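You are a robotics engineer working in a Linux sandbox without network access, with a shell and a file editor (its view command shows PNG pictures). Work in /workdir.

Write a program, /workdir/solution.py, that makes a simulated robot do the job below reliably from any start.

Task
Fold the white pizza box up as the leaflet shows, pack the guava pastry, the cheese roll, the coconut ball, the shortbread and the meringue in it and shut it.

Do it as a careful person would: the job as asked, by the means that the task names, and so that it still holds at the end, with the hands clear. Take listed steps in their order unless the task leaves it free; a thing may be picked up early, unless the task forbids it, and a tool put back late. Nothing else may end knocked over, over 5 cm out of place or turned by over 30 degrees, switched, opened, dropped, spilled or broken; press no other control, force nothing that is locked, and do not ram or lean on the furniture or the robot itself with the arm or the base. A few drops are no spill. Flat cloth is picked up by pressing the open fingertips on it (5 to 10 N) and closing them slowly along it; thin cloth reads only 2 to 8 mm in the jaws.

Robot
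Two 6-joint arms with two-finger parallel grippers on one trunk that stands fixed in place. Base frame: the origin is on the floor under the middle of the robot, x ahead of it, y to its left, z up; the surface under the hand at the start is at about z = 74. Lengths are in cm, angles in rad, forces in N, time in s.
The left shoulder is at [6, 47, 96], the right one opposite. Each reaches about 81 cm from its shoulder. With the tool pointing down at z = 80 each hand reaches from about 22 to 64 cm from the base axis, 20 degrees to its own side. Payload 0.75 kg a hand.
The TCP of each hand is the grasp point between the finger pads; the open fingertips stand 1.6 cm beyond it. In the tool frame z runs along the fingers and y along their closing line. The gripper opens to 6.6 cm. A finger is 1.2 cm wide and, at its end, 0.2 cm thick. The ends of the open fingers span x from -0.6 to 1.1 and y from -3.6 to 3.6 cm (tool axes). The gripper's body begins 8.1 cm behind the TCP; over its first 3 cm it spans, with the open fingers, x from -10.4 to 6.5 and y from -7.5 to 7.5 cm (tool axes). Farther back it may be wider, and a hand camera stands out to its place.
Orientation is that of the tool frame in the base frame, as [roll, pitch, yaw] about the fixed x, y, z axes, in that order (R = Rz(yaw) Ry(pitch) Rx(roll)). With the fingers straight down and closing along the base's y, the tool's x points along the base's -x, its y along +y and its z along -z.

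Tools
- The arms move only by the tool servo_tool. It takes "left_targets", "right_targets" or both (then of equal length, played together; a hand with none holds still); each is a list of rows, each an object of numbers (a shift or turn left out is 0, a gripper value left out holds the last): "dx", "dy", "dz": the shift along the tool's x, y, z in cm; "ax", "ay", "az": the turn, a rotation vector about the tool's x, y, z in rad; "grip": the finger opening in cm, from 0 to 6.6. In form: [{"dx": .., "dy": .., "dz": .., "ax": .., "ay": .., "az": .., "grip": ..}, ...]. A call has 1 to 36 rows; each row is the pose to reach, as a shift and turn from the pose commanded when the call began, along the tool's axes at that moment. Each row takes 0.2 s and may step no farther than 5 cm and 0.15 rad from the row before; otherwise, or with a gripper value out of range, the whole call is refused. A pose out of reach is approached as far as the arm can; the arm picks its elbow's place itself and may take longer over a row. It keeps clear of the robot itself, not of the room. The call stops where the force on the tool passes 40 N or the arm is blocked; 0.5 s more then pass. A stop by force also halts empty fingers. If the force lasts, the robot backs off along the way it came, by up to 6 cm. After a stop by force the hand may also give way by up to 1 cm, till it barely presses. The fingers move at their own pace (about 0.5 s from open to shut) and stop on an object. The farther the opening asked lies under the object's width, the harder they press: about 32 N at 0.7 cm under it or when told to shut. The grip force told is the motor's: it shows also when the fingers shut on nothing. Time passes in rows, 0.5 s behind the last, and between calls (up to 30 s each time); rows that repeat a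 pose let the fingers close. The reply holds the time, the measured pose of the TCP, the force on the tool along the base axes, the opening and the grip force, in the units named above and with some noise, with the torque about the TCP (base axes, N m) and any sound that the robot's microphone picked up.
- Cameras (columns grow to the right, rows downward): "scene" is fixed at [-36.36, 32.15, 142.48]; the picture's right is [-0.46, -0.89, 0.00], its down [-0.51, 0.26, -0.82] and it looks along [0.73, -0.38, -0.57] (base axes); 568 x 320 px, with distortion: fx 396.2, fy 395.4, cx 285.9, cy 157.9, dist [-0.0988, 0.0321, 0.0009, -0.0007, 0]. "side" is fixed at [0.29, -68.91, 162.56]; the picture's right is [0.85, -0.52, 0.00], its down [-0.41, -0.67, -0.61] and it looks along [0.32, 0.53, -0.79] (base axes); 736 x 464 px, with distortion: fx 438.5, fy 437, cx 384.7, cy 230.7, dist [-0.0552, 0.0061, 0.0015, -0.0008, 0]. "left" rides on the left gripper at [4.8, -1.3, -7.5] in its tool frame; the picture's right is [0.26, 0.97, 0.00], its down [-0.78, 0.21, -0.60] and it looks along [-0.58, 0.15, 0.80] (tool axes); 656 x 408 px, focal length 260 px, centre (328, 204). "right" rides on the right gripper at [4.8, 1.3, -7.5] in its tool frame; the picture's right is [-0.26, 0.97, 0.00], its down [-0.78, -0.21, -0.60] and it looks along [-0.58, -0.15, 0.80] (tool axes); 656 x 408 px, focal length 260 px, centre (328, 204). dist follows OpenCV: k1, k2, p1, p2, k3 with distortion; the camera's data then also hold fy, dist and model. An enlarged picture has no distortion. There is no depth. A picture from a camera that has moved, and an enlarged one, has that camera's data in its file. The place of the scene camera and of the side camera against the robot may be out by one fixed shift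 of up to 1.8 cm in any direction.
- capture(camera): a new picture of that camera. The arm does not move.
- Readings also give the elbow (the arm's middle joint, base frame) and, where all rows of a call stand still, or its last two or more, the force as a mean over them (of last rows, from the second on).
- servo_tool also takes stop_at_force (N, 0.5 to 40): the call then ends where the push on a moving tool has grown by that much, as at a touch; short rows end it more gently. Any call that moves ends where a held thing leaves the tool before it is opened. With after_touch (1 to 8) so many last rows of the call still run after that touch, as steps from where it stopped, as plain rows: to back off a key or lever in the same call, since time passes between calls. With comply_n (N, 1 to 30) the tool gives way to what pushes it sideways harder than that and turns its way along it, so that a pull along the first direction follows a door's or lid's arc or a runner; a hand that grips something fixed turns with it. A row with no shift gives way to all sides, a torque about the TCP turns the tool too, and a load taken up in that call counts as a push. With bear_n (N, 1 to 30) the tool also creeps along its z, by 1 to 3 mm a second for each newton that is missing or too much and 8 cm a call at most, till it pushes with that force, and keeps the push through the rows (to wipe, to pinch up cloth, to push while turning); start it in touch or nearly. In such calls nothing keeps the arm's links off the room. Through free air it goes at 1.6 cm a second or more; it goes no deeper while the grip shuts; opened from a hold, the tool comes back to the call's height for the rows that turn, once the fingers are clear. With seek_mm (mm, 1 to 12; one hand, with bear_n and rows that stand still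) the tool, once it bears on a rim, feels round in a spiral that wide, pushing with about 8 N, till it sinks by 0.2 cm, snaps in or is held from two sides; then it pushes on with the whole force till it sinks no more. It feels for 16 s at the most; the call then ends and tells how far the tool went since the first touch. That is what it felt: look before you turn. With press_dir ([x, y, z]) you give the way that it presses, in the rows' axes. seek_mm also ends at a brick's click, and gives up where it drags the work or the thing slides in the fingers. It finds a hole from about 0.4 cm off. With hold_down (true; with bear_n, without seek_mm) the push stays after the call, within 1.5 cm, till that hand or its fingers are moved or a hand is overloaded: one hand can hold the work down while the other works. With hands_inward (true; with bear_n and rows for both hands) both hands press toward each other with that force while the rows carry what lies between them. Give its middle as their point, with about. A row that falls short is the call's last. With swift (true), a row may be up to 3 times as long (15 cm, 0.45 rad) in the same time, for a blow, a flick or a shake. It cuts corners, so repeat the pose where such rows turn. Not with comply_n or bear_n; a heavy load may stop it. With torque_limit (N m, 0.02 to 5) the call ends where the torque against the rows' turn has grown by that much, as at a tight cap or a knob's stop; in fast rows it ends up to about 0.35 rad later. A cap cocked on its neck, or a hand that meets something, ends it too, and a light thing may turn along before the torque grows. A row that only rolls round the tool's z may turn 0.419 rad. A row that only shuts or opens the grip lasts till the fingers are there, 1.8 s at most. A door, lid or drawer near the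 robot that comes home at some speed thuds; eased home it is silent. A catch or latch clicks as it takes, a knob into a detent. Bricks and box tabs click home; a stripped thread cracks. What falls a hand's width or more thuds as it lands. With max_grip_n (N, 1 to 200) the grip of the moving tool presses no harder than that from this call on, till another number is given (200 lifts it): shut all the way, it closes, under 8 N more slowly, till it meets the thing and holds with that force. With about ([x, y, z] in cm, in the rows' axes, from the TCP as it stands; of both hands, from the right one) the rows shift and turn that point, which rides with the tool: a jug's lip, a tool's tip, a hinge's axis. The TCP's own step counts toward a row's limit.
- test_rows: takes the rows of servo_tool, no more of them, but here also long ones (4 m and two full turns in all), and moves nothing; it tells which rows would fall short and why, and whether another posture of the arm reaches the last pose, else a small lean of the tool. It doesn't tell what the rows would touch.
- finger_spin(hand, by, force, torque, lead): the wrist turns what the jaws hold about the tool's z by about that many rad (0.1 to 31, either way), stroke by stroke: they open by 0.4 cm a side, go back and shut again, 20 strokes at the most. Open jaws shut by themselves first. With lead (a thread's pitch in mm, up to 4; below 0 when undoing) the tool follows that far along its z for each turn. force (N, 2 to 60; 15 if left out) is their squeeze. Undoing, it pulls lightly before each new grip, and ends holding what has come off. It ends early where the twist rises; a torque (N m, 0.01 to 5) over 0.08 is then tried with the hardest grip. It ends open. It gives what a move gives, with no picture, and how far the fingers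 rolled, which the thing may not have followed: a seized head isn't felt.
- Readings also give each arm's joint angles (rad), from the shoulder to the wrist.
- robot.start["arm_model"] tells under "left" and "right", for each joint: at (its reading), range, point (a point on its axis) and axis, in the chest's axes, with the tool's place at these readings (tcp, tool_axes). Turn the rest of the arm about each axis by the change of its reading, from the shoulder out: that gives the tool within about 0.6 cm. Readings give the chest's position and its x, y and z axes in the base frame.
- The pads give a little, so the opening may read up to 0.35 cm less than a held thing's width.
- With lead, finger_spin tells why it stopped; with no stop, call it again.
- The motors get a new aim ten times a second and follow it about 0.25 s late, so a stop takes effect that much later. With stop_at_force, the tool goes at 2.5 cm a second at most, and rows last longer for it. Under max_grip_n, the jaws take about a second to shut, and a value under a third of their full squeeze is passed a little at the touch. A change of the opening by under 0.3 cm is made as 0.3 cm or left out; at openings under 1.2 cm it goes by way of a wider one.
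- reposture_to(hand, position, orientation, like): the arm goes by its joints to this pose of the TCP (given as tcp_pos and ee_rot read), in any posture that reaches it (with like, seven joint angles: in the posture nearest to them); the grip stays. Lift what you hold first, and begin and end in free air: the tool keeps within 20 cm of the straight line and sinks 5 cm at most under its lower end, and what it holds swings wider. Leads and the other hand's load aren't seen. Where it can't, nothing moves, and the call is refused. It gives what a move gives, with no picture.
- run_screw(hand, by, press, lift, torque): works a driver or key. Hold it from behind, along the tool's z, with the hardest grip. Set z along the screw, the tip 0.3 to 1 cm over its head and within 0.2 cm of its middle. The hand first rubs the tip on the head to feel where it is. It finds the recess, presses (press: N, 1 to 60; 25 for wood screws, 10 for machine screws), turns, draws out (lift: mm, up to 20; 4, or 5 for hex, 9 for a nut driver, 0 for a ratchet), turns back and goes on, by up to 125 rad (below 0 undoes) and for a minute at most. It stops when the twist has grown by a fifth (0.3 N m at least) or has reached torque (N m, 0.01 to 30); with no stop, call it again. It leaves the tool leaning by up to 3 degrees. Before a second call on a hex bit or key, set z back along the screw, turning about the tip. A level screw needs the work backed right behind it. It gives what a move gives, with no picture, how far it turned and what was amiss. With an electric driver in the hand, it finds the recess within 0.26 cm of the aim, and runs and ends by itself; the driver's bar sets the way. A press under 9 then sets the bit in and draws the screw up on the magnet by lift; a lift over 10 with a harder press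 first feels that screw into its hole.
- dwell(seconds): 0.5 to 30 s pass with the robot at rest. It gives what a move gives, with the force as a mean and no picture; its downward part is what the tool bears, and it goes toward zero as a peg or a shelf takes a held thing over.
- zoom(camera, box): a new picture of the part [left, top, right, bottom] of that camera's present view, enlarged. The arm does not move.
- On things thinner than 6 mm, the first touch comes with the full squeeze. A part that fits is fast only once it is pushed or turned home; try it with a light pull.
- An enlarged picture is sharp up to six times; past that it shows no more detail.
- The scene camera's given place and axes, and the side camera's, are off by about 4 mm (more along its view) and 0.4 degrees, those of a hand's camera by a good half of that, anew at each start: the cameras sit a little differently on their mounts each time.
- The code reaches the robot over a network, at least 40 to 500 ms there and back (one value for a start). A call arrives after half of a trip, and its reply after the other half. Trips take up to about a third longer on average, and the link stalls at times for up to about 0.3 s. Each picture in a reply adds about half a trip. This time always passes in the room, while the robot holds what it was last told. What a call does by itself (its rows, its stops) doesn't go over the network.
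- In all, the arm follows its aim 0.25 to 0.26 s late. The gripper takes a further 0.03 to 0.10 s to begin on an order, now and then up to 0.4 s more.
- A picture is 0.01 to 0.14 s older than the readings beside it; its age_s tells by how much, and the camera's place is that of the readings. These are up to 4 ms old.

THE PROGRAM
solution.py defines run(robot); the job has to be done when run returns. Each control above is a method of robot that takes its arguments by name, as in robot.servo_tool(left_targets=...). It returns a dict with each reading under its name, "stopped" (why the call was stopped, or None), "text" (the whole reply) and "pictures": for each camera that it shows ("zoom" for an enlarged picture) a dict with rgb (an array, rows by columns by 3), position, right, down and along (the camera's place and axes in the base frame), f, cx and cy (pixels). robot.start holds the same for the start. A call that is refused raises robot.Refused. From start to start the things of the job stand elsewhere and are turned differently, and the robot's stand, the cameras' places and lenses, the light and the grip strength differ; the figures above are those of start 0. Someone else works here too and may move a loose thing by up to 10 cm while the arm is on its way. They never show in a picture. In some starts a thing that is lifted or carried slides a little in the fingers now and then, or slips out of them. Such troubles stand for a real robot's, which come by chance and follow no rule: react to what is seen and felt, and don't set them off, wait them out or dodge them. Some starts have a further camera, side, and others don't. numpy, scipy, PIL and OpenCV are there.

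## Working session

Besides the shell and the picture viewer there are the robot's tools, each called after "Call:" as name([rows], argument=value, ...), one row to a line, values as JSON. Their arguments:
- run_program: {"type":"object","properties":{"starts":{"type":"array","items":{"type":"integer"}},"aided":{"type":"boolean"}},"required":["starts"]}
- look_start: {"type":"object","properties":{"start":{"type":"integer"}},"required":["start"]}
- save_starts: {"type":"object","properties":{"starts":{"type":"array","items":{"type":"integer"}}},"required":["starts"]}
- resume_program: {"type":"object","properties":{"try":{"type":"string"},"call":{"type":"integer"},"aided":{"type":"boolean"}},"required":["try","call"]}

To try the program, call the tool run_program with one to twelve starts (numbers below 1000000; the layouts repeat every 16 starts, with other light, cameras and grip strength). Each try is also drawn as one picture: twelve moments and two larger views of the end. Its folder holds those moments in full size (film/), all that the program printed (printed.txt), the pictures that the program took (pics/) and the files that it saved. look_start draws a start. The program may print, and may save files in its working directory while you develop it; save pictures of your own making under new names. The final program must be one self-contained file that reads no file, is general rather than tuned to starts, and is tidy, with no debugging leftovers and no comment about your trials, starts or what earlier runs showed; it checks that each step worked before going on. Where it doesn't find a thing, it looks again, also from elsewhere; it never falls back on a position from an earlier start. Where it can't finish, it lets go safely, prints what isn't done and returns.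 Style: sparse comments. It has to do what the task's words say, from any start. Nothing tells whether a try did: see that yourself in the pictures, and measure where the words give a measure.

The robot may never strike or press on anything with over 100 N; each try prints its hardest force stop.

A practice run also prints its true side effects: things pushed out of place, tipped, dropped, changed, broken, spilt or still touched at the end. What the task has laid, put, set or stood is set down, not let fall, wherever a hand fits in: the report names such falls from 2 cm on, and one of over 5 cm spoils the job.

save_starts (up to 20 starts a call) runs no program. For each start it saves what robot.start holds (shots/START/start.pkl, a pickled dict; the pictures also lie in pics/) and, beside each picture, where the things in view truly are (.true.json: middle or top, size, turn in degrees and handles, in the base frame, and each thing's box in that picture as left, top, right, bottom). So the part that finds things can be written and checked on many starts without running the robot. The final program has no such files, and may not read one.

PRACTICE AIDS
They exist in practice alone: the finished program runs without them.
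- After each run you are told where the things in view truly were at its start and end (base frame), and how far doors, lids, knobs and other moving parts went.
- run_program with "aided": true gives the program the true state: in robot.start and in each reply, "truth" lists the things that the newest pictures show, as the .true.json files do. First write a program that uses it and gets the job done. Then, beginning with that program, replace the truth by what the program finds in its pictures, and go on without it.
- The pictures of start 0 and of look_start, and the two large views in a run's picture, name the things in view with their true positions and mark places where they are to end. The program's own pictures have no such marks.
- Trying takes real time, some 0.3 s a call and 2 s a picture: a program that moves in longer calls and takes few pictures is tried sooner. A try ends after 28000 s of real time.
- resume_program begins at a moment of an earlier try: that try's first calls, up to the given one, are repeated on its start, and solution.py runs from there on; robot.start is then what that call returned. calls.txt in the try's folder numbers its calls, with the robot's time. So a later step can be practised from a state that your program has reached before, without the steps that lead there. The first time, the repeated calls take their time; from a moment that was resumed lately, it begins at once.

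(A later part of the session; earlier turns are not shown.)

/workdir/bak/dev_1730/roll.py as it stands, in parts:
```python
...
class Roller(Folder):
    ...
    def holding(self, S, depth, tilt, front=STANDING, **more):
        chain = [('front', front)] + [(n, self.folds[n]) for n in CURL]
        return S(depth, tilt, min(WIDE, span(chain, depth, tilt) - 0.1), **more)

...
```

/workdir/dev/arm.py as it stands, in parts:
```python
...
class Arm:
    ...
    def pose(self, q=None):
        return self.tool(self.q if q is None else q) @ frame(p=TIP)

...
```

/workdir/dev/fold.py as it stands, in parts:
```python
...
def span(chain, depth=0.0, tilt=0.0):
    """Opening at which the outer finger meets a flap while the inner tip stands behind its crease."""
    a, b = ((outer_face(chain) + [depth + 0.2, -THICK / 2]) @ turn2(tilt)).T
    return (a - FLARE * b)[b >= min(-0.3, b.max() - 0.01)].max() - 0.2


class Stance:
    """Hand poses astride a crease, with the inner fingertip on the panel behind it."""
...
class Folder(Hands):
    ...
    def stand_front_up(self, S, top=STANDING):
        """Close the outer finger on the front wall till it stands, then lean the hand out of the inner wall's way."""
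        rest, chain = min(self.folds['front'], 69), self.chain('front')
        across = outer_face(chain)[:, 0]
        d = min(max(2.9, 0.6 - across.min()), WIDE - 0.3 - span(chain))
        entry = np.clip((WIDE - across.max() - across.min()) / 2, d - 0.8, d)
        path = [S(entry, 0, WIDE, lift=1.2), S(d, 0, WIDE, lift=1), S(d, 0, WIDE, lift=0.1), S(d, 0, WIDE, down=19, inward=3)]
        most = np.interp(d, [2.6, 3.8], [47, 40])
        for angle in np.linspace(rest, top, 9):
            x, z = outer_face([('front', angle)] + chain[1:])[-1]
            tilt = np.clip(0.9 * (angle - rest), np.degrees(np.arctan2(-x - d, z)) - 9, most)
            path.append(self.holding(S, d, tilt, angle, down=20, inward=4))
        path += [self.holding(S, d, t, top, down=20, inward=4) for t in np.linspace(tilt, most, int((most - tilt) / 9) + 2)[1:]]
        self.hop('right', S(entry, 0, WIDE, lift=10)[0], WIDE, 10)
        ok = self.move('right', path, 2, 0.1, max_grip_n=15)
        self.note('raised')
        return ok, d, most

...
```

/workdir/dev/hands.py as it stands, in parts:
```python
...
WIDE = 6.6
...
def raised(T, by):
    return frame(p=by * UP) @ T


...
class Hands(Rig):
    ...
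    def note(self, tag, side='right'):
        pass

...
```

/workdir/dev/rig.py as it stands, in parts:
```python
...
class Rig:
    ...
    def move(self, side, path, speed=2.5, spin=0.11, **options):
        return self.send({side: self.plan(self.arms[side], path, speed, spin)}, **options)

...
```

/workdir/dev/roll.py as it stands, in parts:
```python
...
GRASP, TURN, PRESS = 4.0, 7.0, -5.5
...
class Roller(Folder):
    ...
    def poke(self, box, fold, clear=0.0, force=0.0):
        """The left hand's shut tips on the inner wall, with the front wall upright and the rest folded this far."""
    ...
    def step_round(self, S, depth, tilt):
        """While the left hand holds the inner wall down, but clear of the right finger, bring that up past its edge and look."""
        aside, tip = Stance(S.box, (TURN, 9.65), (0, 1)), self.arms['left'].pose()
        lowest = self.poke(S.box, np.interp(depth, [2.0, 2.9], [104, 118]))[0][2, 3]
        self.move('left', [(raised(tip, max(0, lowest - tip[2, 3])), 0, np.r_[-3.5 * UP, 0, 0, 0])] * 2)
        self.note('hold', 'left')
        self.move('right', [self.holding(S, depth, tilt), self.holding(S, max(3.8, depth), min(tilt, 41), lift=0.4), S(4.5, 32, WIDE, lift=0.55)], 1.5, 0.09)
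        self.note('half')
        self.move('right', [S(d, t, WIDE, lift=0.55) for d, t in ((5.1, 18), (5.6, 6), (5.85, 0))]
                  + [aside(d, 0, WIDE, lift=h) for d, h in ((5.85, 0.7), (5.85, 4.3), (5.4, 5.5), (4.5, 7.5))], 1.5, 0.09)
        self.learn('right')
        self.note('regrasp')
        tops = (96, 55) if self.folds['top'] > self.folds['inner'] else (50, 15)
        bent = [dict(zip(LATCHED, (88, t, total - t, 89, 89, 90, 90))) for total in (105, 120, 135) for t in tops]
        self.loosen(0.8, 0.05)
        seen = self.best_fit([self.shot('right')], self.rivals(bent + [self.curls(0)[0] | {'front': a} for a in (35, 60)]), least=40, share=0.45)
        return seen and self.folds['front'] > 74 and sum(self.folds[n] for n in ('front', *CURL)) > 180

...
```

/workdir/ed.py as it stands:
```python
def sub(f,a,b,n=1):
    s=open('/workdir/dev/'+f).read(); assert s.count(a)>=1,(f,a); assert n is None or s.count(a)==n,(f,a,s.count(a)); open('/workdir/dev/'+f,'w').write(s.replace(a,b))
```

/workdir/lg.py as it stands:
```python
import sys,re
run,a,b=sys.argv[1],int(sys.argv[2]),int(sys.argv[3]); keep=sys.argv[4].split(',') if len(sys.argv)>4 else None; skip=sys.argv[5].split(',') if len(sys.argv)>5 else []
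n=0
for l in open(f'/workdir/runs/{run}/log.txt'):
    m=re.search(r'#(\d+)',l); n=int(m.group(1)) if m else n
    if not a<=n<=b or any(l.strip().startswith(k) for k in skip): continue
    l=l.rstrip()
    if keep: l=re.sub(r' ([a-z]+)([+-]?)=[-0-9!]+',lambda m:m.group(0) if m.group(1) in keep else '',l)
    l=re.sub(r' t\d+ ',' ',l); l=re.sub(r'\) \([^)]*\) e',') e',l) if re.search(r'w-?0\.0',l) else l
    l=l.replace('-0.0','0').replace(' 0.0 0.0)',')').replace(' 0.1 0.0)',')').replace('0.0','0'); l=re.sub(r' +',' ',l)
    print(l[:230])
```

Call:
resume_program(try="052_start60", call=173, aided=true)

```text
start 60: the program ran to its end; ended at 483 s after 4 calls; force stops 0; side effects: none; picture: runs/055_start60/film.png
truly, at the start (base frame, cm): white pizza box middle [36.8, -26.3, 74.1], turned 155.0 degrees; guava pastry middle [48.9, 27.0, 75.4], turned -139.0 degrees; white pizza box inside top [36.7, -26.5, 74.3], turned 155.0 degrees; cheese roll middle [42.7, 21.3, 75.5], turned -139.0 degrees; coconut ball middle [54.1, 20.0, 75.8], turned -144.0 degrees; shortbread middle [49.2, 12.6, 75.3], turned -144.0 degrees; meringue middle [59.3, 13.1, 75.9], turned -142.0 degrees; white pizza box front wall middle [41.8, -15.4, 74.1], turned to -0.0 degrees (shut 90.0, open 0.0); white pizza box wall top middle [43.0, -12.9, 74.1], turned to -0.0 degrees (shut 90.0, open 0.0); white pizza box inner wall middle [44.1, -10.4, 74.1], turned to -0.0 degrees (shut 90.0, open 0.0); white pizza box right front ear middle [29.6, -9.6, 74.1], turned to 0.0 degrees (shut 90.0, open 0.0); baking sheet middle [50.7, 17.5, 74.4], turned -143.0 degrees; white pizza box left front ear middle [54.2, -20.8, 74.1], turned to -0.0 degrees (shut 90.0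, open 0.0); white pizza box right side middle [24.5, -20.7, 74.1], turned to 0.0 degrees (shut 90.0, open 0.0); white pizza box left side middle [49.1, -32.0, 74.1], turned to 0.0 degrees (shut 90.0, open 0.0); white pizza box back wall middle [31.8, -37.3, 74.1], turned to -0.0 degrees (shut 90.0, open 0.0)
truly, at the end (base frame, cm): white pizza box middle [42.0, -27.4, 74.2], turned -163.0 degrees; guava pastry middle [48.9, 27.0, 75.4], turned -139.0 degrees; white pizza box inside top [42.0, -27.6, 74.3], turned -163.0 degrees; cheese roll middle [42.7, 21.3, 75.5], turned -139.0 degrees; coconut ball middle [54.1, 20.0, 75.8], turned -144.0 degrees; shortbread middle [49.2, 12.6, 75.3], turned -144.0 degrees; meringue middle [59.3, 13.1, 75.9], turned -142.0 degrees; white pizza box right front ear middle [30.6, -20.3, 77.0], turned to 74.9 degrees (shut 90.0, open 0.0); white pizza box inner wall middle [38.5, -15.9, 80.0], turned to 8.7 degrees (shut 90.0, open 0.0); white pizza box wall top middle [38.1, -14.8, 77.6], turned to 69.2 degrees (shut 90.0, open 0.0); white pizza box front wall middle [38.6, -16.4, 75.7], turned to 39.8 degrees (shut 90.0, open 0.0); white pizza box left side middle [53.0, -24.1, 76.5], turned to 80.6 degrees (shut 90.0, open 0.0); white pizza box right side middle [30.9, -30.8, 76.5], turned to 80.1 degrees (shut 90.0, open 0.0); white pizza box left back ear middle [53.7, -34.8, 76.9], turned to 65.6 degrees (shut 90.0, open 0.0); white pizza box right back ear middle [36.2, -40.2, 76.9], turned to 61.5 degrees (shut 90.0, open 0.0); white pizza box back wall middle [45.4, -39.0, 74.2], turned to -0.1 degrees (shut 90.0, open 0.0)
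truly, parts that move: white pizza box front wall turns from 90 (shut) to 0 (open) degrees: -0 at the start, -0 to 87.4 on the way, 39.8 at the end; white pizza box wall top turns from 90 (shut) to 0 (open) degrees: -0 at the start, -0 to 96.9 on the way, 69.2 at the end; white pizza box inner wall turns from 90 (shut) to 0 (open) degrees: -0 at the start, -0 to 28.8 on the way, 8.7 at the end; white pizza box right front ear turns from 90 (shut) to 0 (open) degrees: 0 at the start, 0 to 89.5 on the way, 74.9 at the end; white pizza box left front ear turns from 90 (shut) to 0 (open) degrees: -0 at the start, -0 to -0 on the way, -0 at the end; white pizza box right side turns from 90 (shut) to 0 (open) degrees: 0 at the start, 0 to 90 on the way, 80.1 at the end; white pizza box left side turns from 90 (shut) to 0 (open) degrees: 0 at the start, 0 to 90 on the way, 80.6 at the end; white pizza box back wall turns from 90 (shut) to 0 (open) degrees: -0 at the start, -2.6 to -0 on the way, -0.1 at the end
```

```bash
cd /workdir; python3 lg.py 055_start60 0 999 front,top,inner | cut -c1-150
```

```text
begin 17:37:23
hold #174 l (-6.3 5.0 3.8) e(-0.3 0 -0.7) F(0 -0 1) w00/21 box(35.7 -21.2 -2.0) inner=26 front=87 top=93
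half #175 r (4.0 11.1 4.3) (4.0 5.5 0.8) e(0 0.4 -0.2) F(0 4 -8) w6.58/0 box(35.6 -22.9 -3.0 2.4 14.0) top=97 front=87 inner=21
regrasp #176 r (7.1 11.5 7.2) (7.1 4.9 7.3) e(0.1 -0.3 -0.5) F(0 -1 -4) w6.60/0 box(42.0 -27.4 17.0) inner=9 top=69 front=40
 NO r #177 n26 s0.14 u2 at(35.5 -21.8 -0.9) off(-6.5 5.6 -17.9) front=88!40 top=53!69 inner=48!9
end 17:37:38 15 cpu 1
```

```bash
cd /workdir; python3 - <<'E'
from ed import sub
sub('roll.py','''        aside, tip = Stance(S.box, (TURN, 9.65), (0, 1)), self.arms['left'].pose()
        lowest = self.poke(S.box, np.interp(depth, [2.0, 2.9], [104, 118]))[0][2, 3]
        self.move('left', [(raised(tip, max(0, lowest - tip[2, 3])), 0, np.r_[-3.5 * UP, 0, 0, 0])] * 2)
        self.note('hold', 'left')
        self.move('right', [self.holding(S, depth, tilt), self.holding(S, max(3.8, depth), min(tilt, 41), lift=0.4), S(4.5, 32, WIDE, lift=0.55)], 1.5, 0.09)
''','''        aside, left = Stance(S.box, (TURN, 9.65), (0, 1)), self.arms['left']
        tip, lowest = left.pose(), self.poke(S.box, np.interp(depth, [2.0, 2.9], [108, 122]))[0][2, 3]
        for rise in (0, 0.7, 1.4, 2.0):
            self.move('left', [(raised(tip, rise), 0, np.r_[-4 * UP, 0, 0, 0])] * 2)
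            self.note('hold', 'left')
            if left.pose()[2, 3] > lowest - 0.1:
                break
        self.move('right', [self.holding(S, depth, tilt, down=2), self.holding(S, depth + 0.9, tilt, lift=0.1),
                            S(max(4.1, depth + 0.9), min(tilt, 38), WIDE, lift=0.35), S(4.6, 30, WIDE, lift=0.5)], 0.9, 0.07)
''')
E
```

```text
(no output)
```

Call:
resume_program(try="052_start60", call=173, aided=true)

```text
start 60: the program ran to its end; ended at 488 s after 7 calls; force stops 0; side effects: pastry box inner is still touched; picture: runs/056_start60/film.png
truly, at the start (base frame, cm): white pizza box middle [36.8, -26.3, 74.1], turned 155.0 degrees; guava pastry middle [48.9, 27.0, 75.4], turned -139.0 degrees; white pizza box inside top [36.7, -26.5, 74.3], turned 155.0 degrees; cheese roll middle [42.7, 21.3, 75.5], turned -139.0 degrees; coconut ball middle [54.1, 20.0, 75.8], turned -144.0 degrees; shortbread middle [49.2, 12.6, 75.3], turned -144.0 degrees; meringue middle [59.3, 13.1, 75.9], turned -142.0 degrees; white pizza box front wall middle [41.8, -15.4, 74.1], turned to -0.0 degrees (shut 90.0, open 0.0); white pizza box wall top middle [43.0, -12.9, 74.1], turned to -0.0 degrees (shut 90.0, open 0.0); white pizza box inner wall middle [44.1, -10.4, 74.1], turned to -0.0 degrees (shut 90.0, open 0.0); white pizza box right front ear middle [29.6, -9.6, 74.1], turned to 0.0 degrees (shut 90.0, open 0.0); baking sheet middle [50.7, 17.5, 74.4], turned -143.0 degrees; white pizza box left front ear middle [54.2, -20.8, 74.1], turned to -0.0 degrees (shut 90.0, open 0.0); white pizza box right side middle [24.5, -20.7, 74.1], turned to 0.0 degrees (shut 90.0, open 0.0); white pizza box left side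 middle [49.1, -32.0, 74.1], turned to 0.0 degrees (shut 90.0, open 0.0); white pizza box back wall middle [31.8, -37.3, 74.1], turned to -0.0 degrees (shut 90.0, open 0.0)
truly, at the end (base frame, cm): white pizza box middle [36.8, -22.3, 74.1], turned -178.0 degrees; guava pastry middle [48.9, 27.0, 75.4], turned -139.0 degrees; white pizza box inside top [36.8, -22.4, 74.3], turned -178.0 degrees; cheese roll middle [42.7, 21.3, 75.5], turned -139.0 degrees; coconut ball middle [54.1, 20.0, 75.8], turned -144.0 degrees; shortbread middle [49.2, 12.6, 75.3], turned -144.0 degrees; meringue middle [59.3, 13.1, 75.9], turned -142.0 degrees; white pizza box right front ear middle [28.2, -13.2, 76.6], turned to 88.9 degrees (shut 90.0, open 0.0); white pizza box inner wall middle [36.5, -14.8, 78.8], turned to 13.6 degrees (shut 90.0, open 0.0); white pizza box wall top middle [36.5, -12.1, 78.9], turned to 90.7 degrees (shut 90.0, open 0.0); white pizza box front wall middle [36.5, -12.2, 76.5], turned to 79.6 degrees (shut 90.0, open 0.0); white pizza box right side middle [25.6, -22.6, 76.6], turned to 89.3 degrees (shut 90.0, open 0.0); white pizza box left side middle [47.9, -21.9, 76.6], turned to 89.3 degrees (shut 90.0, open 0.0); white pizza box right back ear middle [28.3, -33.1, 76.6], turned to 61.7 degrees (shut 90.0, open 0.0); white pizza box left back ear middle [45.8, -32.4, 76.6], turned to 65.8 degrees (shut 90.0, open 0.0); white pizza box back wall middle [37.1, -34.4, 74.1], turned to 0.0 degrees (shut 90.0, open 0.0)
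truly, parts that move: white pizza box front wall turns from 90 (shut) to 0 (open) degrees: -0 at the start, -0 to 87.4 on the way, 79.6 at the end; white pizza box wall top turns from 90 (shut) to 0 (open) degrees: -0 at the start, -0 to 97 on the way, 90.7 at the end; white pizza box inner wall turns from 90 (shut) to 0 (open) degrees: -0 at the start, -0 to 28.8 on the way, 13.6 at the end; white pizza box right front ear turns from 90 (shut) to 0 (open) degrees: 0 at the start, 0 to 89.5 on the way, 88.9 at the end; white pizza box left front ear turns from 90 (shut) to 0 (open) degrees: -0 at the start, -0 to -0 on the way, -0 at the end; white pizza box right side turns from 90 (shut) to 0 (open) degrees: 0 at the start, 0 to 90 on the way, 89.3 at the end; white pizza box left side turns from 90 (shut) to 0 (open) degrees: 0 at the start, 0 to 90 on the way, 89.3 at the end; white pizza box back wall turns from 90 (shut) to 0 (open) degrees: -0 at the start, -2.5 to -0 on the way, 0 at the end
```

```bash
cd /workdir; python3 lg.py 056_start60 0 999 front,top,inner | cut -c1-150
```

```text
begin 17:39:27
hold #174 l (-6.3 4.8 3.7) e(-0.4 -0.2 -0.1) F(-1 3 6) w00/21 box(35.7 -21.2 -2.0) inner=28 front=87 top=93
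hold #175 l (-6.4 5.0 3.6) e(-0.5 -0.1 -0.8) F(3 -7 0) w00/21 box(35.7 -21.2 -2.0) inner=24 front=87 top=96
hold #176 l (-6.4 5.1 3.9) e(-0.5 0.1 -1.3) F(1 -5 -1) w00/21 box(35.7 -21.2 -2.0) inner=22 front=87 top=97
hold #177 l (-6.5 5.2 4.2) e(-0.5 0.2 -1.6) F(1 -3 -2) w00/21 box(35.7 -21.2 -2.0) inner=19 front=87 top=97
half #178 r (4.1 10.9 4.0) (4.1 5.3 0.8) e(0.1 0.2 -0.1) F(-2 0 -5) w6.42/0 box(35.8 -23.2 -3.0 2.4 14.0) top=97 front=87 inner=18
regrasp #179 r (7.0 11.5 7.2) (7.0 5.1 7.2) e(0 -0.1 -0.6) F(1 -1 -4) w6.42/0 box(36.8 -22.3 2.0) inner=14 top=91 front=80
 NO r #180 n47 s0.45 u1 at(35.4 -21.6 -1.1) off(-1.4 0.7 -3.1) front=84!80 top=51!91 inner=46!14
end 17:40:04 38 cpu 1
```

```bash
cd /workdir; python3 - <<'E'
from ed import sub
sub('roll.py','''np.interp(depth, [2.0, 2.9], [108, 122]))[0][2, 3]
        for rise in (0, 0.7, 1.4, 2.0):''','''np.interp(depth, [2.0, 3.4], [108, 128]))[0][2, 3]
        for rise in (0, 1.3, 2.2):''')
sub('roll.py','''        self.move('right', [self.holding(S, depth, tilt, down=2), self.holding(S, depth + 0.9, tilt, lift=0.1),
                            S(max(4.1, depth + 0.9), min(tilt, 38), WIDE, lift=0.35), S(4.6, 30, WIDE, lift=0.5)], 0.9, 0.07)
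        self.note('half')
        self.move('right', [S(d, t, WIDE, lift=0.55) for d, t in ((5.1, 18), (5.6, 6), (5.85, 0))]
                  + [aside(d, 0, WIDE, lift=h) for d, h in ((5.85, 0.7), (5.85, 4.3), (5.4, 5.5), (4.5, 7.5))], 1.5, 0.09)
''','''        self.move('right', [self.holding(S, depth, tilt, lift=0.7)] * 2)
        self.note('lift')
        self.move('right', [S(depth + 0.8, tilt - 2, 6.2, lift=0.8), S(4.6, 32, WIDE, lift=0.8)], 0.9, 0.07)
        self.note('half')
        self.move('right', [S(d, t, WIDE, lift=0.8) for d, t in ((5.1, 18), (5.6, 6), (5.85, 0))]
                  + [aside(d, 0, WIDE, lift=h) for d, h in ((5.85, 1.0), (5.85, 4.3), (5.4, 5.5), (4.5, 7.5))], 1.5, 0.09)
''')
sub('fold.py',"d = min(max(2.9, 0.6 - across.min()), WIDE - 0.3 - span(chain))","d = min(max(3.5, 0.6 - across.min()), WIDE - 0.3 - span(chain))")
sub('fold.py',"most = np.interp(d, [2.6, 3.8], [47, 40])","most = np.interp(d, [2.9, 4.0], [47, 41.5])")
E
```

```text
(no output)
```

Call:
resume_program(try="052_start60", call=173, aided=true)

```text
start 60: the program ran to its end; ended at 512 s after 19 calls; force stops 0; side effects: none; picture: runs/057_start60/film.png
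truly, at the start (base frame, cm): white pizza box middle [36.8, -26.3, 74.1], turned 155.0 degrees; guava pastry middle [48.9, 27.0, 75.4], turned -139.0 degrees; white pizza box inside top [36.7, -26.5, 74.3], turned 155.0 degrees; cheese roll middle [42.7, 21.3, 75.5], turned -139.0 degrees; coconut ball middle [54.1, 20.0, 75.8], turned -144.0 degrees; shortbread middle [49.2, 12.6, 75.3], turned -144.0 degrees; meringue middle [59.3, 13.1, 75.9], turned -142.0 degrees; white pizza box front wall middle [41.8, -15.4, 74.1], turned to -0.0 degrees (shut 90.0, open 0.0); white pizza box wall top middle [43.0, -12.9, 74.1], turned to -0.0 degrees (shut 90.0, open 0.0); white pizza box inner wall middle [44.1, -10.4, 74.1], turned to -0.0 degrees (shut 90.0, open 0.0); white pizza box right front ear middle [29.6, -9.6, 74.1], turned to 0.0 degrees (shut 90.0, open 0.0); baking sheet middle [50.7, 17.5, 74.4], turned -143.0 degrees; white pizza box left front ear middle [54.2, -20.8, 74.1], turned to -0.0 degrees (shut 90.0, open 0.0); white pizza box right side middle [24.5, -20.7, 74.1], turned to 0.0 degrees (shut 90.0, open 0.0); white pizza box left side middle [49.1, -32.0, 74.1], turned to 0.0 degrees (shut 90.0, open 0.0); white pizza box back wall middle [31.8, -37.3, 74.1], turned to -0.0 degrees (shut 90.0, open 0.0)
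truly, at the end (base frame, cm): white pizza box middle [36.4, -21.3, 74.1], turned 179.0 degrees; guava pastry middle [48.9, 27.0, 75.4], turned -139.0 degrees; white pizza box inside top [36.4, -21.4, 74.3], turned 179.0 degrees; cheese roll middle [42.7, 21.3, 75.5], turned -139.0 degrees; coconut ball middle [54.1, 20.0, 75.8], turned -144.0 degrees; shortbread middle [49.2, 12.6, 75.3], turned -144.0 degrees; meringue middle [59.3, 13.1, 75.9], turned -142.0 degrees; white pizza box inner wall middle [36.5, -12.3, 76.7], turned to 96.7 degrees (shut 90.0, open 0.0); white pizza box front wall middle [36.5, -11.6, 76.6], turned to 89.5 degrees (shut 90.0, open 0.0); white pizza box wall top middle [36.5, -11.9, 79.0], turned to 82.3 degrees (shut 90.0, open 0.0); white pizza box left side middle [47.6, -21.4, 76.6], turned to 88.8 degrees (shut 90.0, open 0.0); white pizza box right front ear middle [28.2, -11.8, 76.6], turned to 89.6 degrees (shut 90.0, open 0.0); white pizza box right side middle [25.2, -21.1, 76.6], turned to 88.8 degrees (shut 90.0, open 0.0); white pizza box left back ear middle [45.0, -31.8, 76.6], turned to 65.7 degrees (shut 90.0, open 0.0); white pizza box back wall middle [36.2, -33.3, 74.2], turned to 0.0 degrees (shut 90.0, open 0.0); white pizza box right back ear middle [27.4, -31.8, 76.6], turned to 61.6 degrees (shut 90.0, open 0.0)
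truly, parts that move: white pizza box front wall turns from 90 (shut) to 0 (open) degrees: -0 at the start, -0 to 90.6 on the way, 89.5 at the end; white pizza box wall top turns from 90 (shut) to 0 (open) degrees: -0 at the start, -0 to 97.8 on the way, 82.3 at the end; white pizza box inner wall turns from 90 (shut) to 0 (open) degrees: -0 at the start, -0 to 108.9 on the way, 96.7 at the end; white pizza box right front ear turns from 90 (shut) to 0 (open) degrees: 0 at the start, 0 to 91.8 on the way, 89.6 at the end; white pizza box left front ear turns from 90 (shut) to 0 (open) degrees: -0 at the start, -0 to -0 on the way, -0 at the end; white pizza box right side turns from 90 (shut) to 0 (open) degrees: 0 at the start, 0 to 90.2 on the way, 88.8 at the end; white pizza box left side turns from 90 (shut) to 0 (open) degrees: 0 at the start, 0 to 90.2 on the way, 88.8 at the end; white pizza box back wall turns from 90 (shut) to 0 (open) degrees: -0 at the start, -0.1 to 0.8 on the way, 0 at the end
```

```bash
cd /workdir; python3 lg.py 057_start60 0 999 front,top,inner | cut -c1-150
```

```text
begin 17:42:08
hold #174 l (-6.4 4.9 3.6) e(-0.4 -0.2 -0.2) F(-2 6 6) w00/21 box(35.7 -21.2 -2.0) inner=28 front=87 top=93
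hold #175 l (-6.6 5.1 3.7) e(-0.6 0 -1.3) F(1 -5 -1) w00/21 box(35.7 -21.2 -2.0) inner=25 front=87 top=96
hold #176 l (-6.6 5.2 4.2) e(-0.6 0.2 -1.7) F(1 -5 -3) w00/21 box(35.7 -21.2 -2.0) inner=17 front=87 top=97
lift #177 r (4.2 11.3 4.7) (4.2 7.7 0.9) e(0.2 0.2 -0.2) F(3 3 -8) w5.22/1 box(36.0 -20.9 -3.0 0.5 1.0) inner=17 front=87 top=97
half #178 r (4.3 10.6 4.5) (4.3 5.1 1.0) e(0.3 0 -0.2) F(1 -0 -5) w6.55/0 box(35.8 -22.1 -3.0) inner=13 top=95 front=86
regrasp #179 r (6.9 11.5 7.2) (7.0 5.0 7.3) e(0 -0.2 -0.5) F(1 -1 -3) w6.55/0 box(36.2 -21.7 -1.0) inner=14 top=93 front=86
 ok r #180 n62 s0.61 u1 at(35.6 -21.3 -0.7) off(-0.6 0.4 0.3) front=90!86 top=55!93 inner=64!14
on face #181 r (7.0 10.7 4.0) (7.0 6.6 4.0) e(0 0.4 0.5) F(2 3 10) w4.10/0 box(36.2 -21.7 -1.0) top=93 inner=24 front=87
turned #183 r (7.3 10 0.9) (7.3 6.7 0.9) e(0.3 0.2 0.4) F(3 2 1) w3.27/2 box(36.4 -21.1 -1.0) inner=52 front=88 top=98
squeeze #184 r (7.2 9.8 1.1) (7.2 7.2 0.9) e(0.2 0.2 0.3) F(6 6 1) w2.55/15 box(36.3 -21.4 0) inner=61 front=89 top=97
squeeze #185 r (7.1 9.8 1.3) (7.2 7.3 1.0) e(0.2 -0.1 0.4) F(5 5 4) w2.50/29 box(36.3 -21.4 0) inner=70 front=90 top=90
squeeze #186 r (7.3 9.7 1.1) (7.3 7.8 1.1) e(0.3 0 0.5) F(-4 -5 5) w1.95/24 box(36.4 -21.3 -1.0) inner=81 front=89 top=84
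squeeze #187 r (7.4 9.8 1.2) (7.4 7.8 0.9) e(0.4 -0.2 0.4) F(6 4 2) w1.98/25 box(36.4 -21.3 -1.0) inner=88 front=90 top=78
squeeze #188 r (7.3 9.9 1.5) (7.3 7.9 1.1) e(0.3 -0.1 0.5) F(4 5 5) w1.98/25 box(36.4 -21.3 -1.0 0.2 1.0) inner=93 front=91 top=75
squeeze #189 r (7.3 9.6 1.1) (7.3 8.5 1.1) e(0.3 0.1 0.5) F(-5 -6 6) w1.07/10 box(36.4 -21.5 -1.0) inner=107 front=90 top=70
squeeze #190 r (7.3 9.9 1.1) (7.3 8.9 1.0) e(0.3 0 0.4) F(6 4 2) w1.02/30 box(36.4 -21.3 -1.0) inner=109 front=90 top=71
squeezed 200 #191 r (7.3 9.8 1.0) (7.3 8.9 1.0) e(0.3 0.1 0.4) F(-5 -6 4) w0.88/25 box(36.4 -21.3 -1.0) inner=109 front=90 top=71
eased #192 r (7.2 10 1.0) (7.2 8.7 0.9) e(0.2 0.1 0.2) F(-5 -6 3) w1.27/0 box(36.4 -21.3 -1.0) inner=97 front=90 top=82 heard: click, click
end 17:43:23 75 cpu 1
```

```bash
cd /workdir; python3 lg.py 052_start55 489 660 back,lid,flap,wing NO | sed -E 's/stopped in row ([0-9]+) \(right hand\).*/STOP\1/; s/ F\([^)]*\)//; s/ w0+\/[0-9]+//' | cut -c1-150 | head -70
```

```text
 ok r #489 n288 s0.93 u0 at(29.8 -10.4 3.9) off(-0.5 0 -0.1) wing-=32
 spot r #489 sho* (23.8 -15.1 0) m03 e(-0.1 0) | che* (29.2 -6.7 93) m0.10 e(-0.1 0) | coc* (35.7 -6.9 0) m08 e(-0.1 0.1) | gua* (35.9 -12.3 33) m05 e
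DONE packing the pastries #489 r (-1.8 -4.8 18.8) (4.2 -2.2 18.8) e(-0.1 0.2 0) w6.60/0 box(30.3 -10.4 4.0) back=26
 ok r #491 n297 s0.97 u0 at(29.9 -10.4 3.9) off(-0.4 0 -0.1) back=25 wing-=96
anchor (-90, 43, 90) #493 l (-0.3 9.2 5.3) e(0.2 0.1 -0.1) w01/0 box(30.3 -10.4 4.0)
behind #494 r (0.2 -34.3 5.0) e(0.2 0.5 0) box(30.3 -10.4 4.0) flap=84
over #496 r (0.2 -3.2 17.3) e(0.2 -0.3 0.3) box(30.3 -10.4 4.0) lid=27 flap=84 wing+=94 wing-=95
wings #497 r (0.2 -0.3 15.3) e(0.2 -0.1 0.3) box(30.3 -10.4 4.0) lid=42 flap=84 wing+=94 wing-=95
wings #498 r (0.3 2.6 11.6) e(0.3 -0.1 0.4) w01/0 box(30.3 -10.4 4.0) lid=62 flap=84 wing+=94 wing-=95
tucked #499 l (-0.3 8.3 10) e(0.2 0.2 -0.2) box(30.3 -10.4 4.0) flap=96 lid=62 wing+=94 wing-=95
lowered #500 r (0.5 3.7 8.9) e(0.5 0 0.8) w01/0 box(30.4 -10.4 4.0) flap=94 lid=73 wing+=94 wing-=95
lowered #501 r (0.6 4.2 7.3) e(0.6 0.1 0.6) w01/0 box(30.6 -10.2 4.0) flap=96 lid=80 wing+=94 wing-=95
pressed #504 r (0 3.8 5.2) e(0 -0.4 -0.5) box(30.6 -10.3 4.0) lid=90 flap=90 wing+=94 wing-=95
shut #506 r (0.1 -1.3 25.3) (0.1 -7.0 22.1) e(0.1 -0.3 0) w6.60/0 box(30.6 -10.3 4.0) flap=84 lid=52 wing+=94 wing-=95
 ok r #509 n290 s0.89 u4 at(30 -10.3 3.8) off(-0.6 0 -0.2) back=57 lid=48!52 flap=75!84 wing+=87!94 wing-=87!95
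seen #509 r (-6.0 3.0 27.4) (-6.0 -3.6 27.3) e(0.1 -0.3 0.4) w6.60/0 box(30.6 -10.3 4.0) flap=84 wing-=95 lid=52 wing+=94
anchor (-90, 43, 90) #511 l (-0.2 9.2 5.4) e(0.3) box(30.6 -10.3 4.0) flap=84 wing-=95
behind #512 r (0.1 -34.7 4.9) e(0.1 0.2 -0.1) box(30.6 -10.3 4.0) lid=52
over #514 r (0.1 -2.9 17.3) e(0.1 0 0.3) box(30.6 -10.3 4.0) flap=84 lid=60 wing+=94 wing-=95
wings #515 r (0.4 -0.9 18.1) e(0) box(30.9 -10.2 5.0 0.6 3.0) flap=84 lid=58 wing+=92 wing-=94 STOP7
 ok r #521 n294 s0.91 u5 at(30.3 -10.1 3.8) off(-0.5 -0.1 -0.2) back=54 lid=51 flap=77!84 wing+=87!92 wing-=87!94
seen #521 r (-6.2 2.9 27.2) (-6.3 -3.7 27.2) e(0.1 -0.2 0.2) w6.60/0 box(30.8 -10 4.0) flap=84 wing-=94 lid=52 wing+=92
anchor (-90, 43, 90) #523 l (-0.5 9.1 5.4) e(0 0 0.1) box(30.8 -10 4.0) flap=84 wing-=94
behind #524 r (0.5 -35.0 4.9) e(0.5 -0.1 -0.1) box(30.8 -10 4.0) lid=52
over #526 r (0.1 -3.0 17.1) e(0.1 -0.2 0.1) w01/0 box(30.8 -10 4.0) flap=84 lid=60 wing+=92 wing-=94
wings #527 r (1.0 -1.2 17.7) e(0) box(31.7 -9.7 6.0 0.7 4.0) flap=84 lid=59 wing+=91 wing-=93 STOP8
 ok r #533 n314 s0.90 u6 at(31.0 -9.7 5.2) off(-0.5 -0.2 0.2) back=54 lid=52 flap=77!84 wing+=88 wing-=87!93
seen #533 r (-6.3 3.1 27.0) (-6.5 -3.5 27.0) e(0.3 0 0) w6.60/0 box(31.5 -9.5 5.0) flap=84 wing-=93 lid=52 wing+=91
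anchor (-90, 43, 90) #535 l (-0.4 9.3 5.3) e(0 0.2 0) w08/0 box(31.5 -9.5 5.0) flap=84 wing-=93
behind #536 r (0.2 -34.8 4.8) e(0.2 0 -0.2) w03/0 box(31.5 -9.5 5.0) lid=52
over #538 r (0.1 -2.9 17.5) e(0.1 0 0.5) w04/0 box(31.5 -9.5 5.0) flap=84 lid=60 wing+=91 wing-=93
wings #539 r (0.5 -0.9 18.3) e(0) w01/0 box(31.9 -9.4 6.0 0.8 5.0) flap=84 lid=59 wing+=90 wing-=92 STOP8
 ok r #545 n309 s0.91 u5 at(31.2 -9.4 5.0) off(-0.5 -0.1 0) back=54 lid=51 flap=77!84 wing+=88 wing-=87!92
seen #545 r (-6.4 2.9 27.3) (-6.4 -3.7 27.3) e(-0.1 0 0.3) w6.60/0 box(31.7 -9.3 5.0) flap=84 wing-=92 lid=52 wing+=90
TROUBLE shutting the lid: Unfinished('the lid does not stay shut') #545 r (-6.4 2.9 27.3) (-6.4 -3.7 27.3) e(-0.1 0 0.3) w6.60/0 box(31.7 -9.3 5.0) fl
 ok r #551 n195 s0.83 u0 at(31.3 -9.3 5.0) off(-0.4 0 0) flap=90!84 wing+=88 wing-=87!92
 ok r #553 n239 s0.87 u3 at(31.2 -9.3 5.3) off(-0.5 0 0.3) back=52 lid=53 flap=88!84 wing+=88 wing-=87!92
anchor (-90, 43, 90) #555 l (-0.5 9.2 5.3) e(0 0.1 -0.1) box(31.7 -9.3 5.0) flap=84 lid=52
behind #556 r (0.3 -34.8 4.9) e(0.3 0.1 -0.1) box(31.7 -9.3 5.0) lid=52
over #558 r (0.1 -2.9 17.3) e(0.1 0 0.2) w01/0 box(31.7 -9.2 5.0) flap=84 lid=60 wing+=90 wing-=92
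wings #559 r (0.6 -0.8 18.1) e(0) w01/0 box(32.1 -9.1 6.0 0.9 5.0) flap=84 lid=59 wing+=89 wing-=90 STOP8
 ok r #565 n423 s0.90 u5 at(31.3 -9.1 4.7) off(-0.5 -0.2 -0.3) back=54 lid=51 flap=77!84 wing+=87 wing-=83!90
seen #565 r (-6.0 3.1 27.0) (-5.9 -3.5 27.0) e(0.1 0.1 0) w6.60/0 box(31.8 -8.9 5.0) flap=84 wing-=90 lid=52 wing+=89
anchor (-90, 43, 90) #567 l (-0.4 8.9 5.4) e(0.1 -0.2 0.1) w03/0 box(31.8 -8.9 5.0) flap=84 wing-=90
behind #568 r (0.4 -34.7 4.9) e(0.4 0.1 -0.1) w03/0 box(31.8 -8.9 5.0) lid=52
over #570 r (0.1 -3.0 17.5) e(0.1 -0.1 0.4) w03/0 box(31.8 -8.9 5.0) flap=84 lid=60 wing+=89 wing-=90
wings #571 r (0.5 -0.6 18.2) e(0) box(32.1 -8.7 6.0 0.9 5.0) flap=84 lid=60 wing+=89 wing-=89 STOP8
 ok r #577 n245 s0.89 u4 at(31.2 -8.2 4.3) off(-0.6 0.1 0.3) back=56 lid=49!52 flap=74!84 wing+=87 wing-=87
seen #577 r (-5.9 2.1 27.5) (-5.8 -4.4 27.4) e(0.2 -0.3 0.5) w6.57/0 box(31.8 -8.3 4.0) flap=84 wing-=89 lid=52 wing+=88
anchor (-90, 43, 90) #579 l (-0.1 9.3 5.3) e(0.4 0.2 -0.1) box(31.8 -8.3 4.0 0.1 1.0) flap=84 wing-=89
behind #580 r (0.2 -34.6 4.9) e(0.2 0.2 -0.1) box(31.8 -8.3 4.0) lid=52
over #582 r (0.3 -2.9 17.5) e(0.3 0 0.5) box(31.8 -8.2 4.0) flap=84 lid=60 wing+=88 wing-=89
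wings #583 r (0.6 -0.2 18.5) e(0) box(32.1 -8.1 5.0 1.2 7.0) flap=84 lid=59 wing+=88 wing-=88 STOP8
 ok r #589 n369 s0.91 u5 at(31.2 -8.0 3.1) off(-0.6 -0.1 0.1) back=54 lid=51 flap=78!84 wing+=87 wing-=87
seen #589 r (-5.8 2.9 27.3) (-5.8 -3.7 27.3) e(0.2 -0.1 0.3) w6.57/0 box(31.8 -7.9 3.0) flap=84 wing-=88 lid=52 wing+=88
anchor (-90, 43, 90) #591 l (-0.1 9.2 5.4) e(0.4) box(31.8 -7.9 3.0) flap=84 wing-=88
behind #592 r (0.4 -34.9 4.8) e(0.4 -0.1 -0.2) box(31.7 -7.9 3.0) lid=52
over #594 r (0.3 -3.1 17.4) e(0.3 -0.2 0.4) box(31.7 -7.9 3.0) flap=84 lid=59 wing+=88 wing-=88
wings #595 r (0.6 -0.5 18.2) e(0) box(32.0 -7.8 4.0 1.1 6.0) flap=84 lid=59 wing+=88 wing-=88 STOP8
 ok r #601 n289 s0.90 u6 at(31.2 -7.5 2.4) off(-0.5 0.1 0.4) back=51 lid=53 flap=79!84 wing+=87 wing-=86
seen #601 r (-6.0 2.3 27.4) (-6.0 -4.2 27.4) e(0 -0.4 0.4) w6.57/0 box(31.7 -7.6 2.0) flap=84 wing-=88 lid=52 wing+=88
TROUBLE shutting the lid: Unfinished('the lid does not stay shut') #601 r (-6.0 2.3 27.4) (-6.0 -4.2 27.4) e(0 -0.4 0.4) w6.57/0 box(31.7 -7.6 2.0) fl
 ok r #607 n154 s0.81 u0 at(31.2 -7.6 2.1) off(-0.5 0 0.1) flap=79!84 wing+=87
 ok r #609 n217 s0.85 u2 at(31.2 -7.6 2.1) off(-0.5 0 0.1) back=51 flap=81!84 wing+=87
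anchor (-90, 43, 90) #611 l (-0.6 9.2 5.2) e(-0.1 0.1 -0.1) box(31.7 -7.6 2.0) flap=84 lid=52
behind #612 r (0.4 -34.6 4.5) e(0.4 0.3 -0.4) box(31.7 -7.6 2.0) lid=52
over #614 r (0.3 -3.0 17.6) e(0.3 -0.1 0.6) box(31.7 -7.6 2.0) flap=84 lid=60 wing+=88 wing-=88
wings #615 r (0.6 -0.1 18.7) e(0) box(32.0 -7.5 3.0 1.2 7.0) flap=84 lid=59 wing+=88 wing-=88 STOP8
 ok r #621 n315 s0.90 u5 at(31.1 -7.2 1.0) off(-0.6) back=53 lid=52 flap=77!84 wing+=87 wing-=87
seen #621 r (-6.0 2.6 27.5) (-5.9 -4.0 27.5) e(-0.1 -0.2 0.5) w6.59/0 box(31.7 -7.2 1.0) flap=84 wing-=88 lid=52 wing+=88
```

```bash
cd /workdir; cat exp/t12.py /tmp/t.py; sed -n 1,145p dev/sim.py | grep -n "def \|soft" | head -40
```

```text
import sys; sys.path[:0]=['/workdir/dev']
import dbg,sim,time
from tracing import *
from lid import *
def make(muc=.45,box=(37,-16,0),wing=78,flap=66,bear=63,back=0,lid=0,peaks={},**kw):
    s,g=sim.local(traced(Shutter),muc=muc,box=box,rest={'side+':89,'side-':89,'fear+':90,'fear-':90,'bear+':bear,'bear-':bear,'top':88,'inner':92,'front':90,'wing+':wing,'wing-':wing,'flap':flap,'back':back,'lid':lid},
        peaks={'side+':147,'side-':147,'top':147,'inner':147,'fear+':128,'fear-':128,**peaks},lock=('front','top','inner'),**kw)
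    g.shot=lambda side:None; g.search=lambda *a:True; g.best_fit=g.glance=g.see
    dbg.tfolds0=getattr(dbg,'tfolds0',dbg.tfolds); dbg.tfolds=lambda t:{k:v for k,v in dbg.tfolds0(t).items() if k not in('front','top','inner','fear+','fear-')}
    return s,g
if __name__=='__main__':
    s,g=make(**eval(f'dict({sys.argv[1]})'))
    g.park('left'); exec(sys.argv[2]); print(s.touch,s.d.time)
import sys; sys.path[:0]=['/workdir/dev','/workdir/exp']
from t12 import *
import io,re
for kw in eval(sys.argv[1]):
    err=np.array(kw.pop('err',(0,0,0.)))
    s,g=make(**{**dict(box=(32,-10,0),wing=92,flap=78,bear=88,mu=.9,load=.1,back=23,peaks={'back':82}),**kw})
    dbg.LOG=io.StringIO(); g.arms['left'].cal=g.arms['left'].cal+np.r_[np.zeros(12),err]
    g.park('left'); g.bring_lid_down(); s.step(3000); f=s.folds()
    print(kw,err,[re.findall(r'(?:back|lid|flap)=(\d+)',l) for l in dbg.LOG.getvalue().split('\n') if l.startswith(('tucked','lowered'))],'END',*[f'{k}={f[k]:.0f}' for k in('back','lid','flap')],s.boxframe()[:2,3].round(1),s.touch,flush=True)
5:def fmt(v): return ' '.join(f'{x:.6g}' for x in np.ravel(v))
6:def quat(R): q=Rot.from_matrix(R).as_quat(); return fmt(np.r_[q[3],q[:3]])
11:    def __init__(s,start=11,box=(39.5,-35,0),rest={},k=.8,mu=.62,mut=.45,muc=.45,kear=None,klid=None,extra='',soft=.5,peaks={},strength={'inner':1.1},lock=(),load=0):
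20:        def geoms(n): return ''.join(f'<geom name="{m if i else n}" type="mesh" mesh="{m}" density="1800" friction="{muc}" contype="1" conaffinity="3"/>' for i,m in enumerate([f'{n}{i}' for i in range(len(PARTS[n]))] if n in PARTS else [n]))
21:        def panel(n):
29:        def armxml(a):
44:        s.ji=np.array([m.joint(n).id for n in s.names]); s.k0=m.jnt_stiffness[s.ji].copy(); s.soft=soft; s.hook=None
53:    def put(s,a,q):
55:    def step(s,n,to={}):
71:    def contacts(s,least=.3):
76:    def forces(s,geom):
84:    def folds(s): return dict(zip(s.names,np.degrees(s.d.qpos[s.qa])))
85:    def boxframe(s):
87:    def wrench(s,a):
89:    def reply(s,stopped=None):
100:    def dwell(s,seconds): s.step(int(seconds*1000)); return s.reply()
101:    def servo_tool(s,left_targets=None,right_targets=None,max_grip_n=None,**kw):
120:    def film(s,times,views=((0,0),),name='/workdir/v.png',centre=(0,8,5),scale=11,size=260,cols=6):
129:                def body(n,P,col):
138:def local(cls,**kw):
143:    def look(*a,**k):
```

```bash
cd /tmp; sed -n 40,70p /workdir/dev/sim.py | cut -c1-260; grep -n "wing\|bear\|'lid'\|'back'" /workdir/dev/model.py | head; time python3 t.py "[dict(back=54,lid=52,bear=80,flap=76,peaks={'back':90,'lid':94})]"
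```

```text
<geom name="platform" type="box" size=".15 .7 .04" pos="0.01 0 .87" contype="4" conaffinity="3"/>{extra}{panel('base')}{armxml('left')}{armxml('right')}</worldbody>
<contact>{''.join(f'<exclude body1="{a}f1" body2="{a}f-1"/>' for a in s.arms)}</contact><equality>{''.join(f'<joint joint1="{a}f1" joint2="{a}f-1" solref="0.003 1" solimp=".99 .99 .001"/>' for a in s.arms)}</equality></mujoco>'''
        s.m=m=mujoco.MjModel.from_xml_string(xml); s.d=d=mujoco.MjData(m)
        s.names=[n for n in PANELS if n!='base']; s.qa=np.array([m.joint(n).qposadr[0] for n in s.names])
        s.ji=np.array([m.joint(n).id for n in s.names]); s.k0=m.jnt_stiffness[s.ji].copy(); s.soft=soft; s.hook=None
        s.peak=np.array([np.radians((peaks.get(n) or (rest[n]+7.5)/.57) if rest.get(n) else 16.5) for n in s.names])
        d.qpos[s.qa]=[np.radians(rest.get(n,0)) for n in s.names]
        s.J={a:(np.array([m.joint(f'{a}{i}').qposadr[0] for i in range(6)]),np.array([m.joint(f'{a}{i}').dofadr[0] for i in range(6)])) for a in s.arms}
        s.G={a:(np.array([m.joint(f'{a}f{g}').qposadr[0] for g in(1,-1)]),np.array([m.joint(f'{a}f{g}').dofadr[0] for g in(1,-1)])) for a in s.arms}
        s.cmd={}; s.grip={}; s.gcur={}; s.gmax={}; s.gf={}; s.tau={}; s.T={}
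        for a,A in s.arms.items():
            d.qpos[s.J[a][0]]=A.q; d.qpos[s.G[a][0]]=.033; s.cmd[a]=A.q.copy(); s.grip[a]=s.gcur[a]=6.6; s.gmax[a]=32; s.T[a]=A.chain(A.q)[0]
        s.n=0; s.frames=[]; s.touch={}; s.locked=False; s.step(100)
    def put(s,a,q):
        s.d.qpos[s.J[a][0]]=q; s.cmd[a]=q.copy(); s.T[a]=s.arms[a].chain(q)[0]
    def step(s,n,to={}):
        m,d=s.m,s.d; q0={a:s.cmd[a].copy() for a in to}
        for i in range(n//2):
            for a in s.arms:
                if a in to: s.cmd[a]=q0[a]+(to[a]-q0[a])*(2*i+2)/n
                s.tau[a]=d.qfrc_applied[s.J[a][1]]=STIFFNESS/100*(s.cmd[a]-d.qpos[s.J[a][0]])
                s.gcur[a]+=min(.026,max(-.026 if s.gmax[a]>=8 else -.004,s.grip[a]-s.gcur[a]))
                s.gf[a]=f=min(32,max(-s.gmax[a],46*(s.gcur[a]-200*d.qpos[s.G[a][0][0]]))); d.qfrc_applied[s.G[a][1]]=f
            if i%5==0:
                s.peak=np.maximum(s.peak,d.qpos[s.qa])
                m.qpos_spring[s.qa]=r=.53*(s.peak-np.radians(16.5)); m.jnt_stiffness[s.ji]=s.k0*np.radians(16.5)/(s.peak-r)
            mujoco.mj_step(m,d,2)
            if s.hook and i%50==49: s.hook(s)
        for c in s.contacts():
            if any(k in c[0]+c[1] for k in('palm','cam','tback','platform')) or('left' in c[0]+c[1] and 'right' in c[0]+c[1]): s.touch[c[:2]]=max(s.touch.get(c[:2],0),c[2])
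        s.frames.append((d.time,d.qpos.copy()))
39:        'back': ('base', (0, -9.65), (0, -1), both([(11.15, -14.45), (11.15, -9.65)])),
40:        'lid': ('back', (0, -14.45), (0, -1), both([(10.7, -32.78), (10.7, -14.45)])),
41:        'flap': ('lid', (0, -32.78), (0, -1), both([(9.03, -36.9), (10.22, -32.78)])),
43:    wing = [(10.7, -32.22), (14.7, -30.7), (14.7, -19.55), (13.95, -18.0), (13.1, -16.75),
53:        p['bear' + n] = ('side' + n, (s * 13.6, -9.32), (0, -1), put(back_ear))
54:        p['wing' + n] = ('lid', (s * 10.65, -23.6), (s, 0), put(wing))
{'back': 54, 'lid': 52, 'bear': 80, 'flap': 76, 'peaks': {'back': 90, 'lid': 94}} [0. 0. 0.] [['73', '82', '76'], ['74', '93', '78'], ['75', '97', '78']] END back=42 lid=56 flap=76 [ 32. -10.] {}
real	0m7.072s
user	0m7.029s
sys	0m0.126s
```

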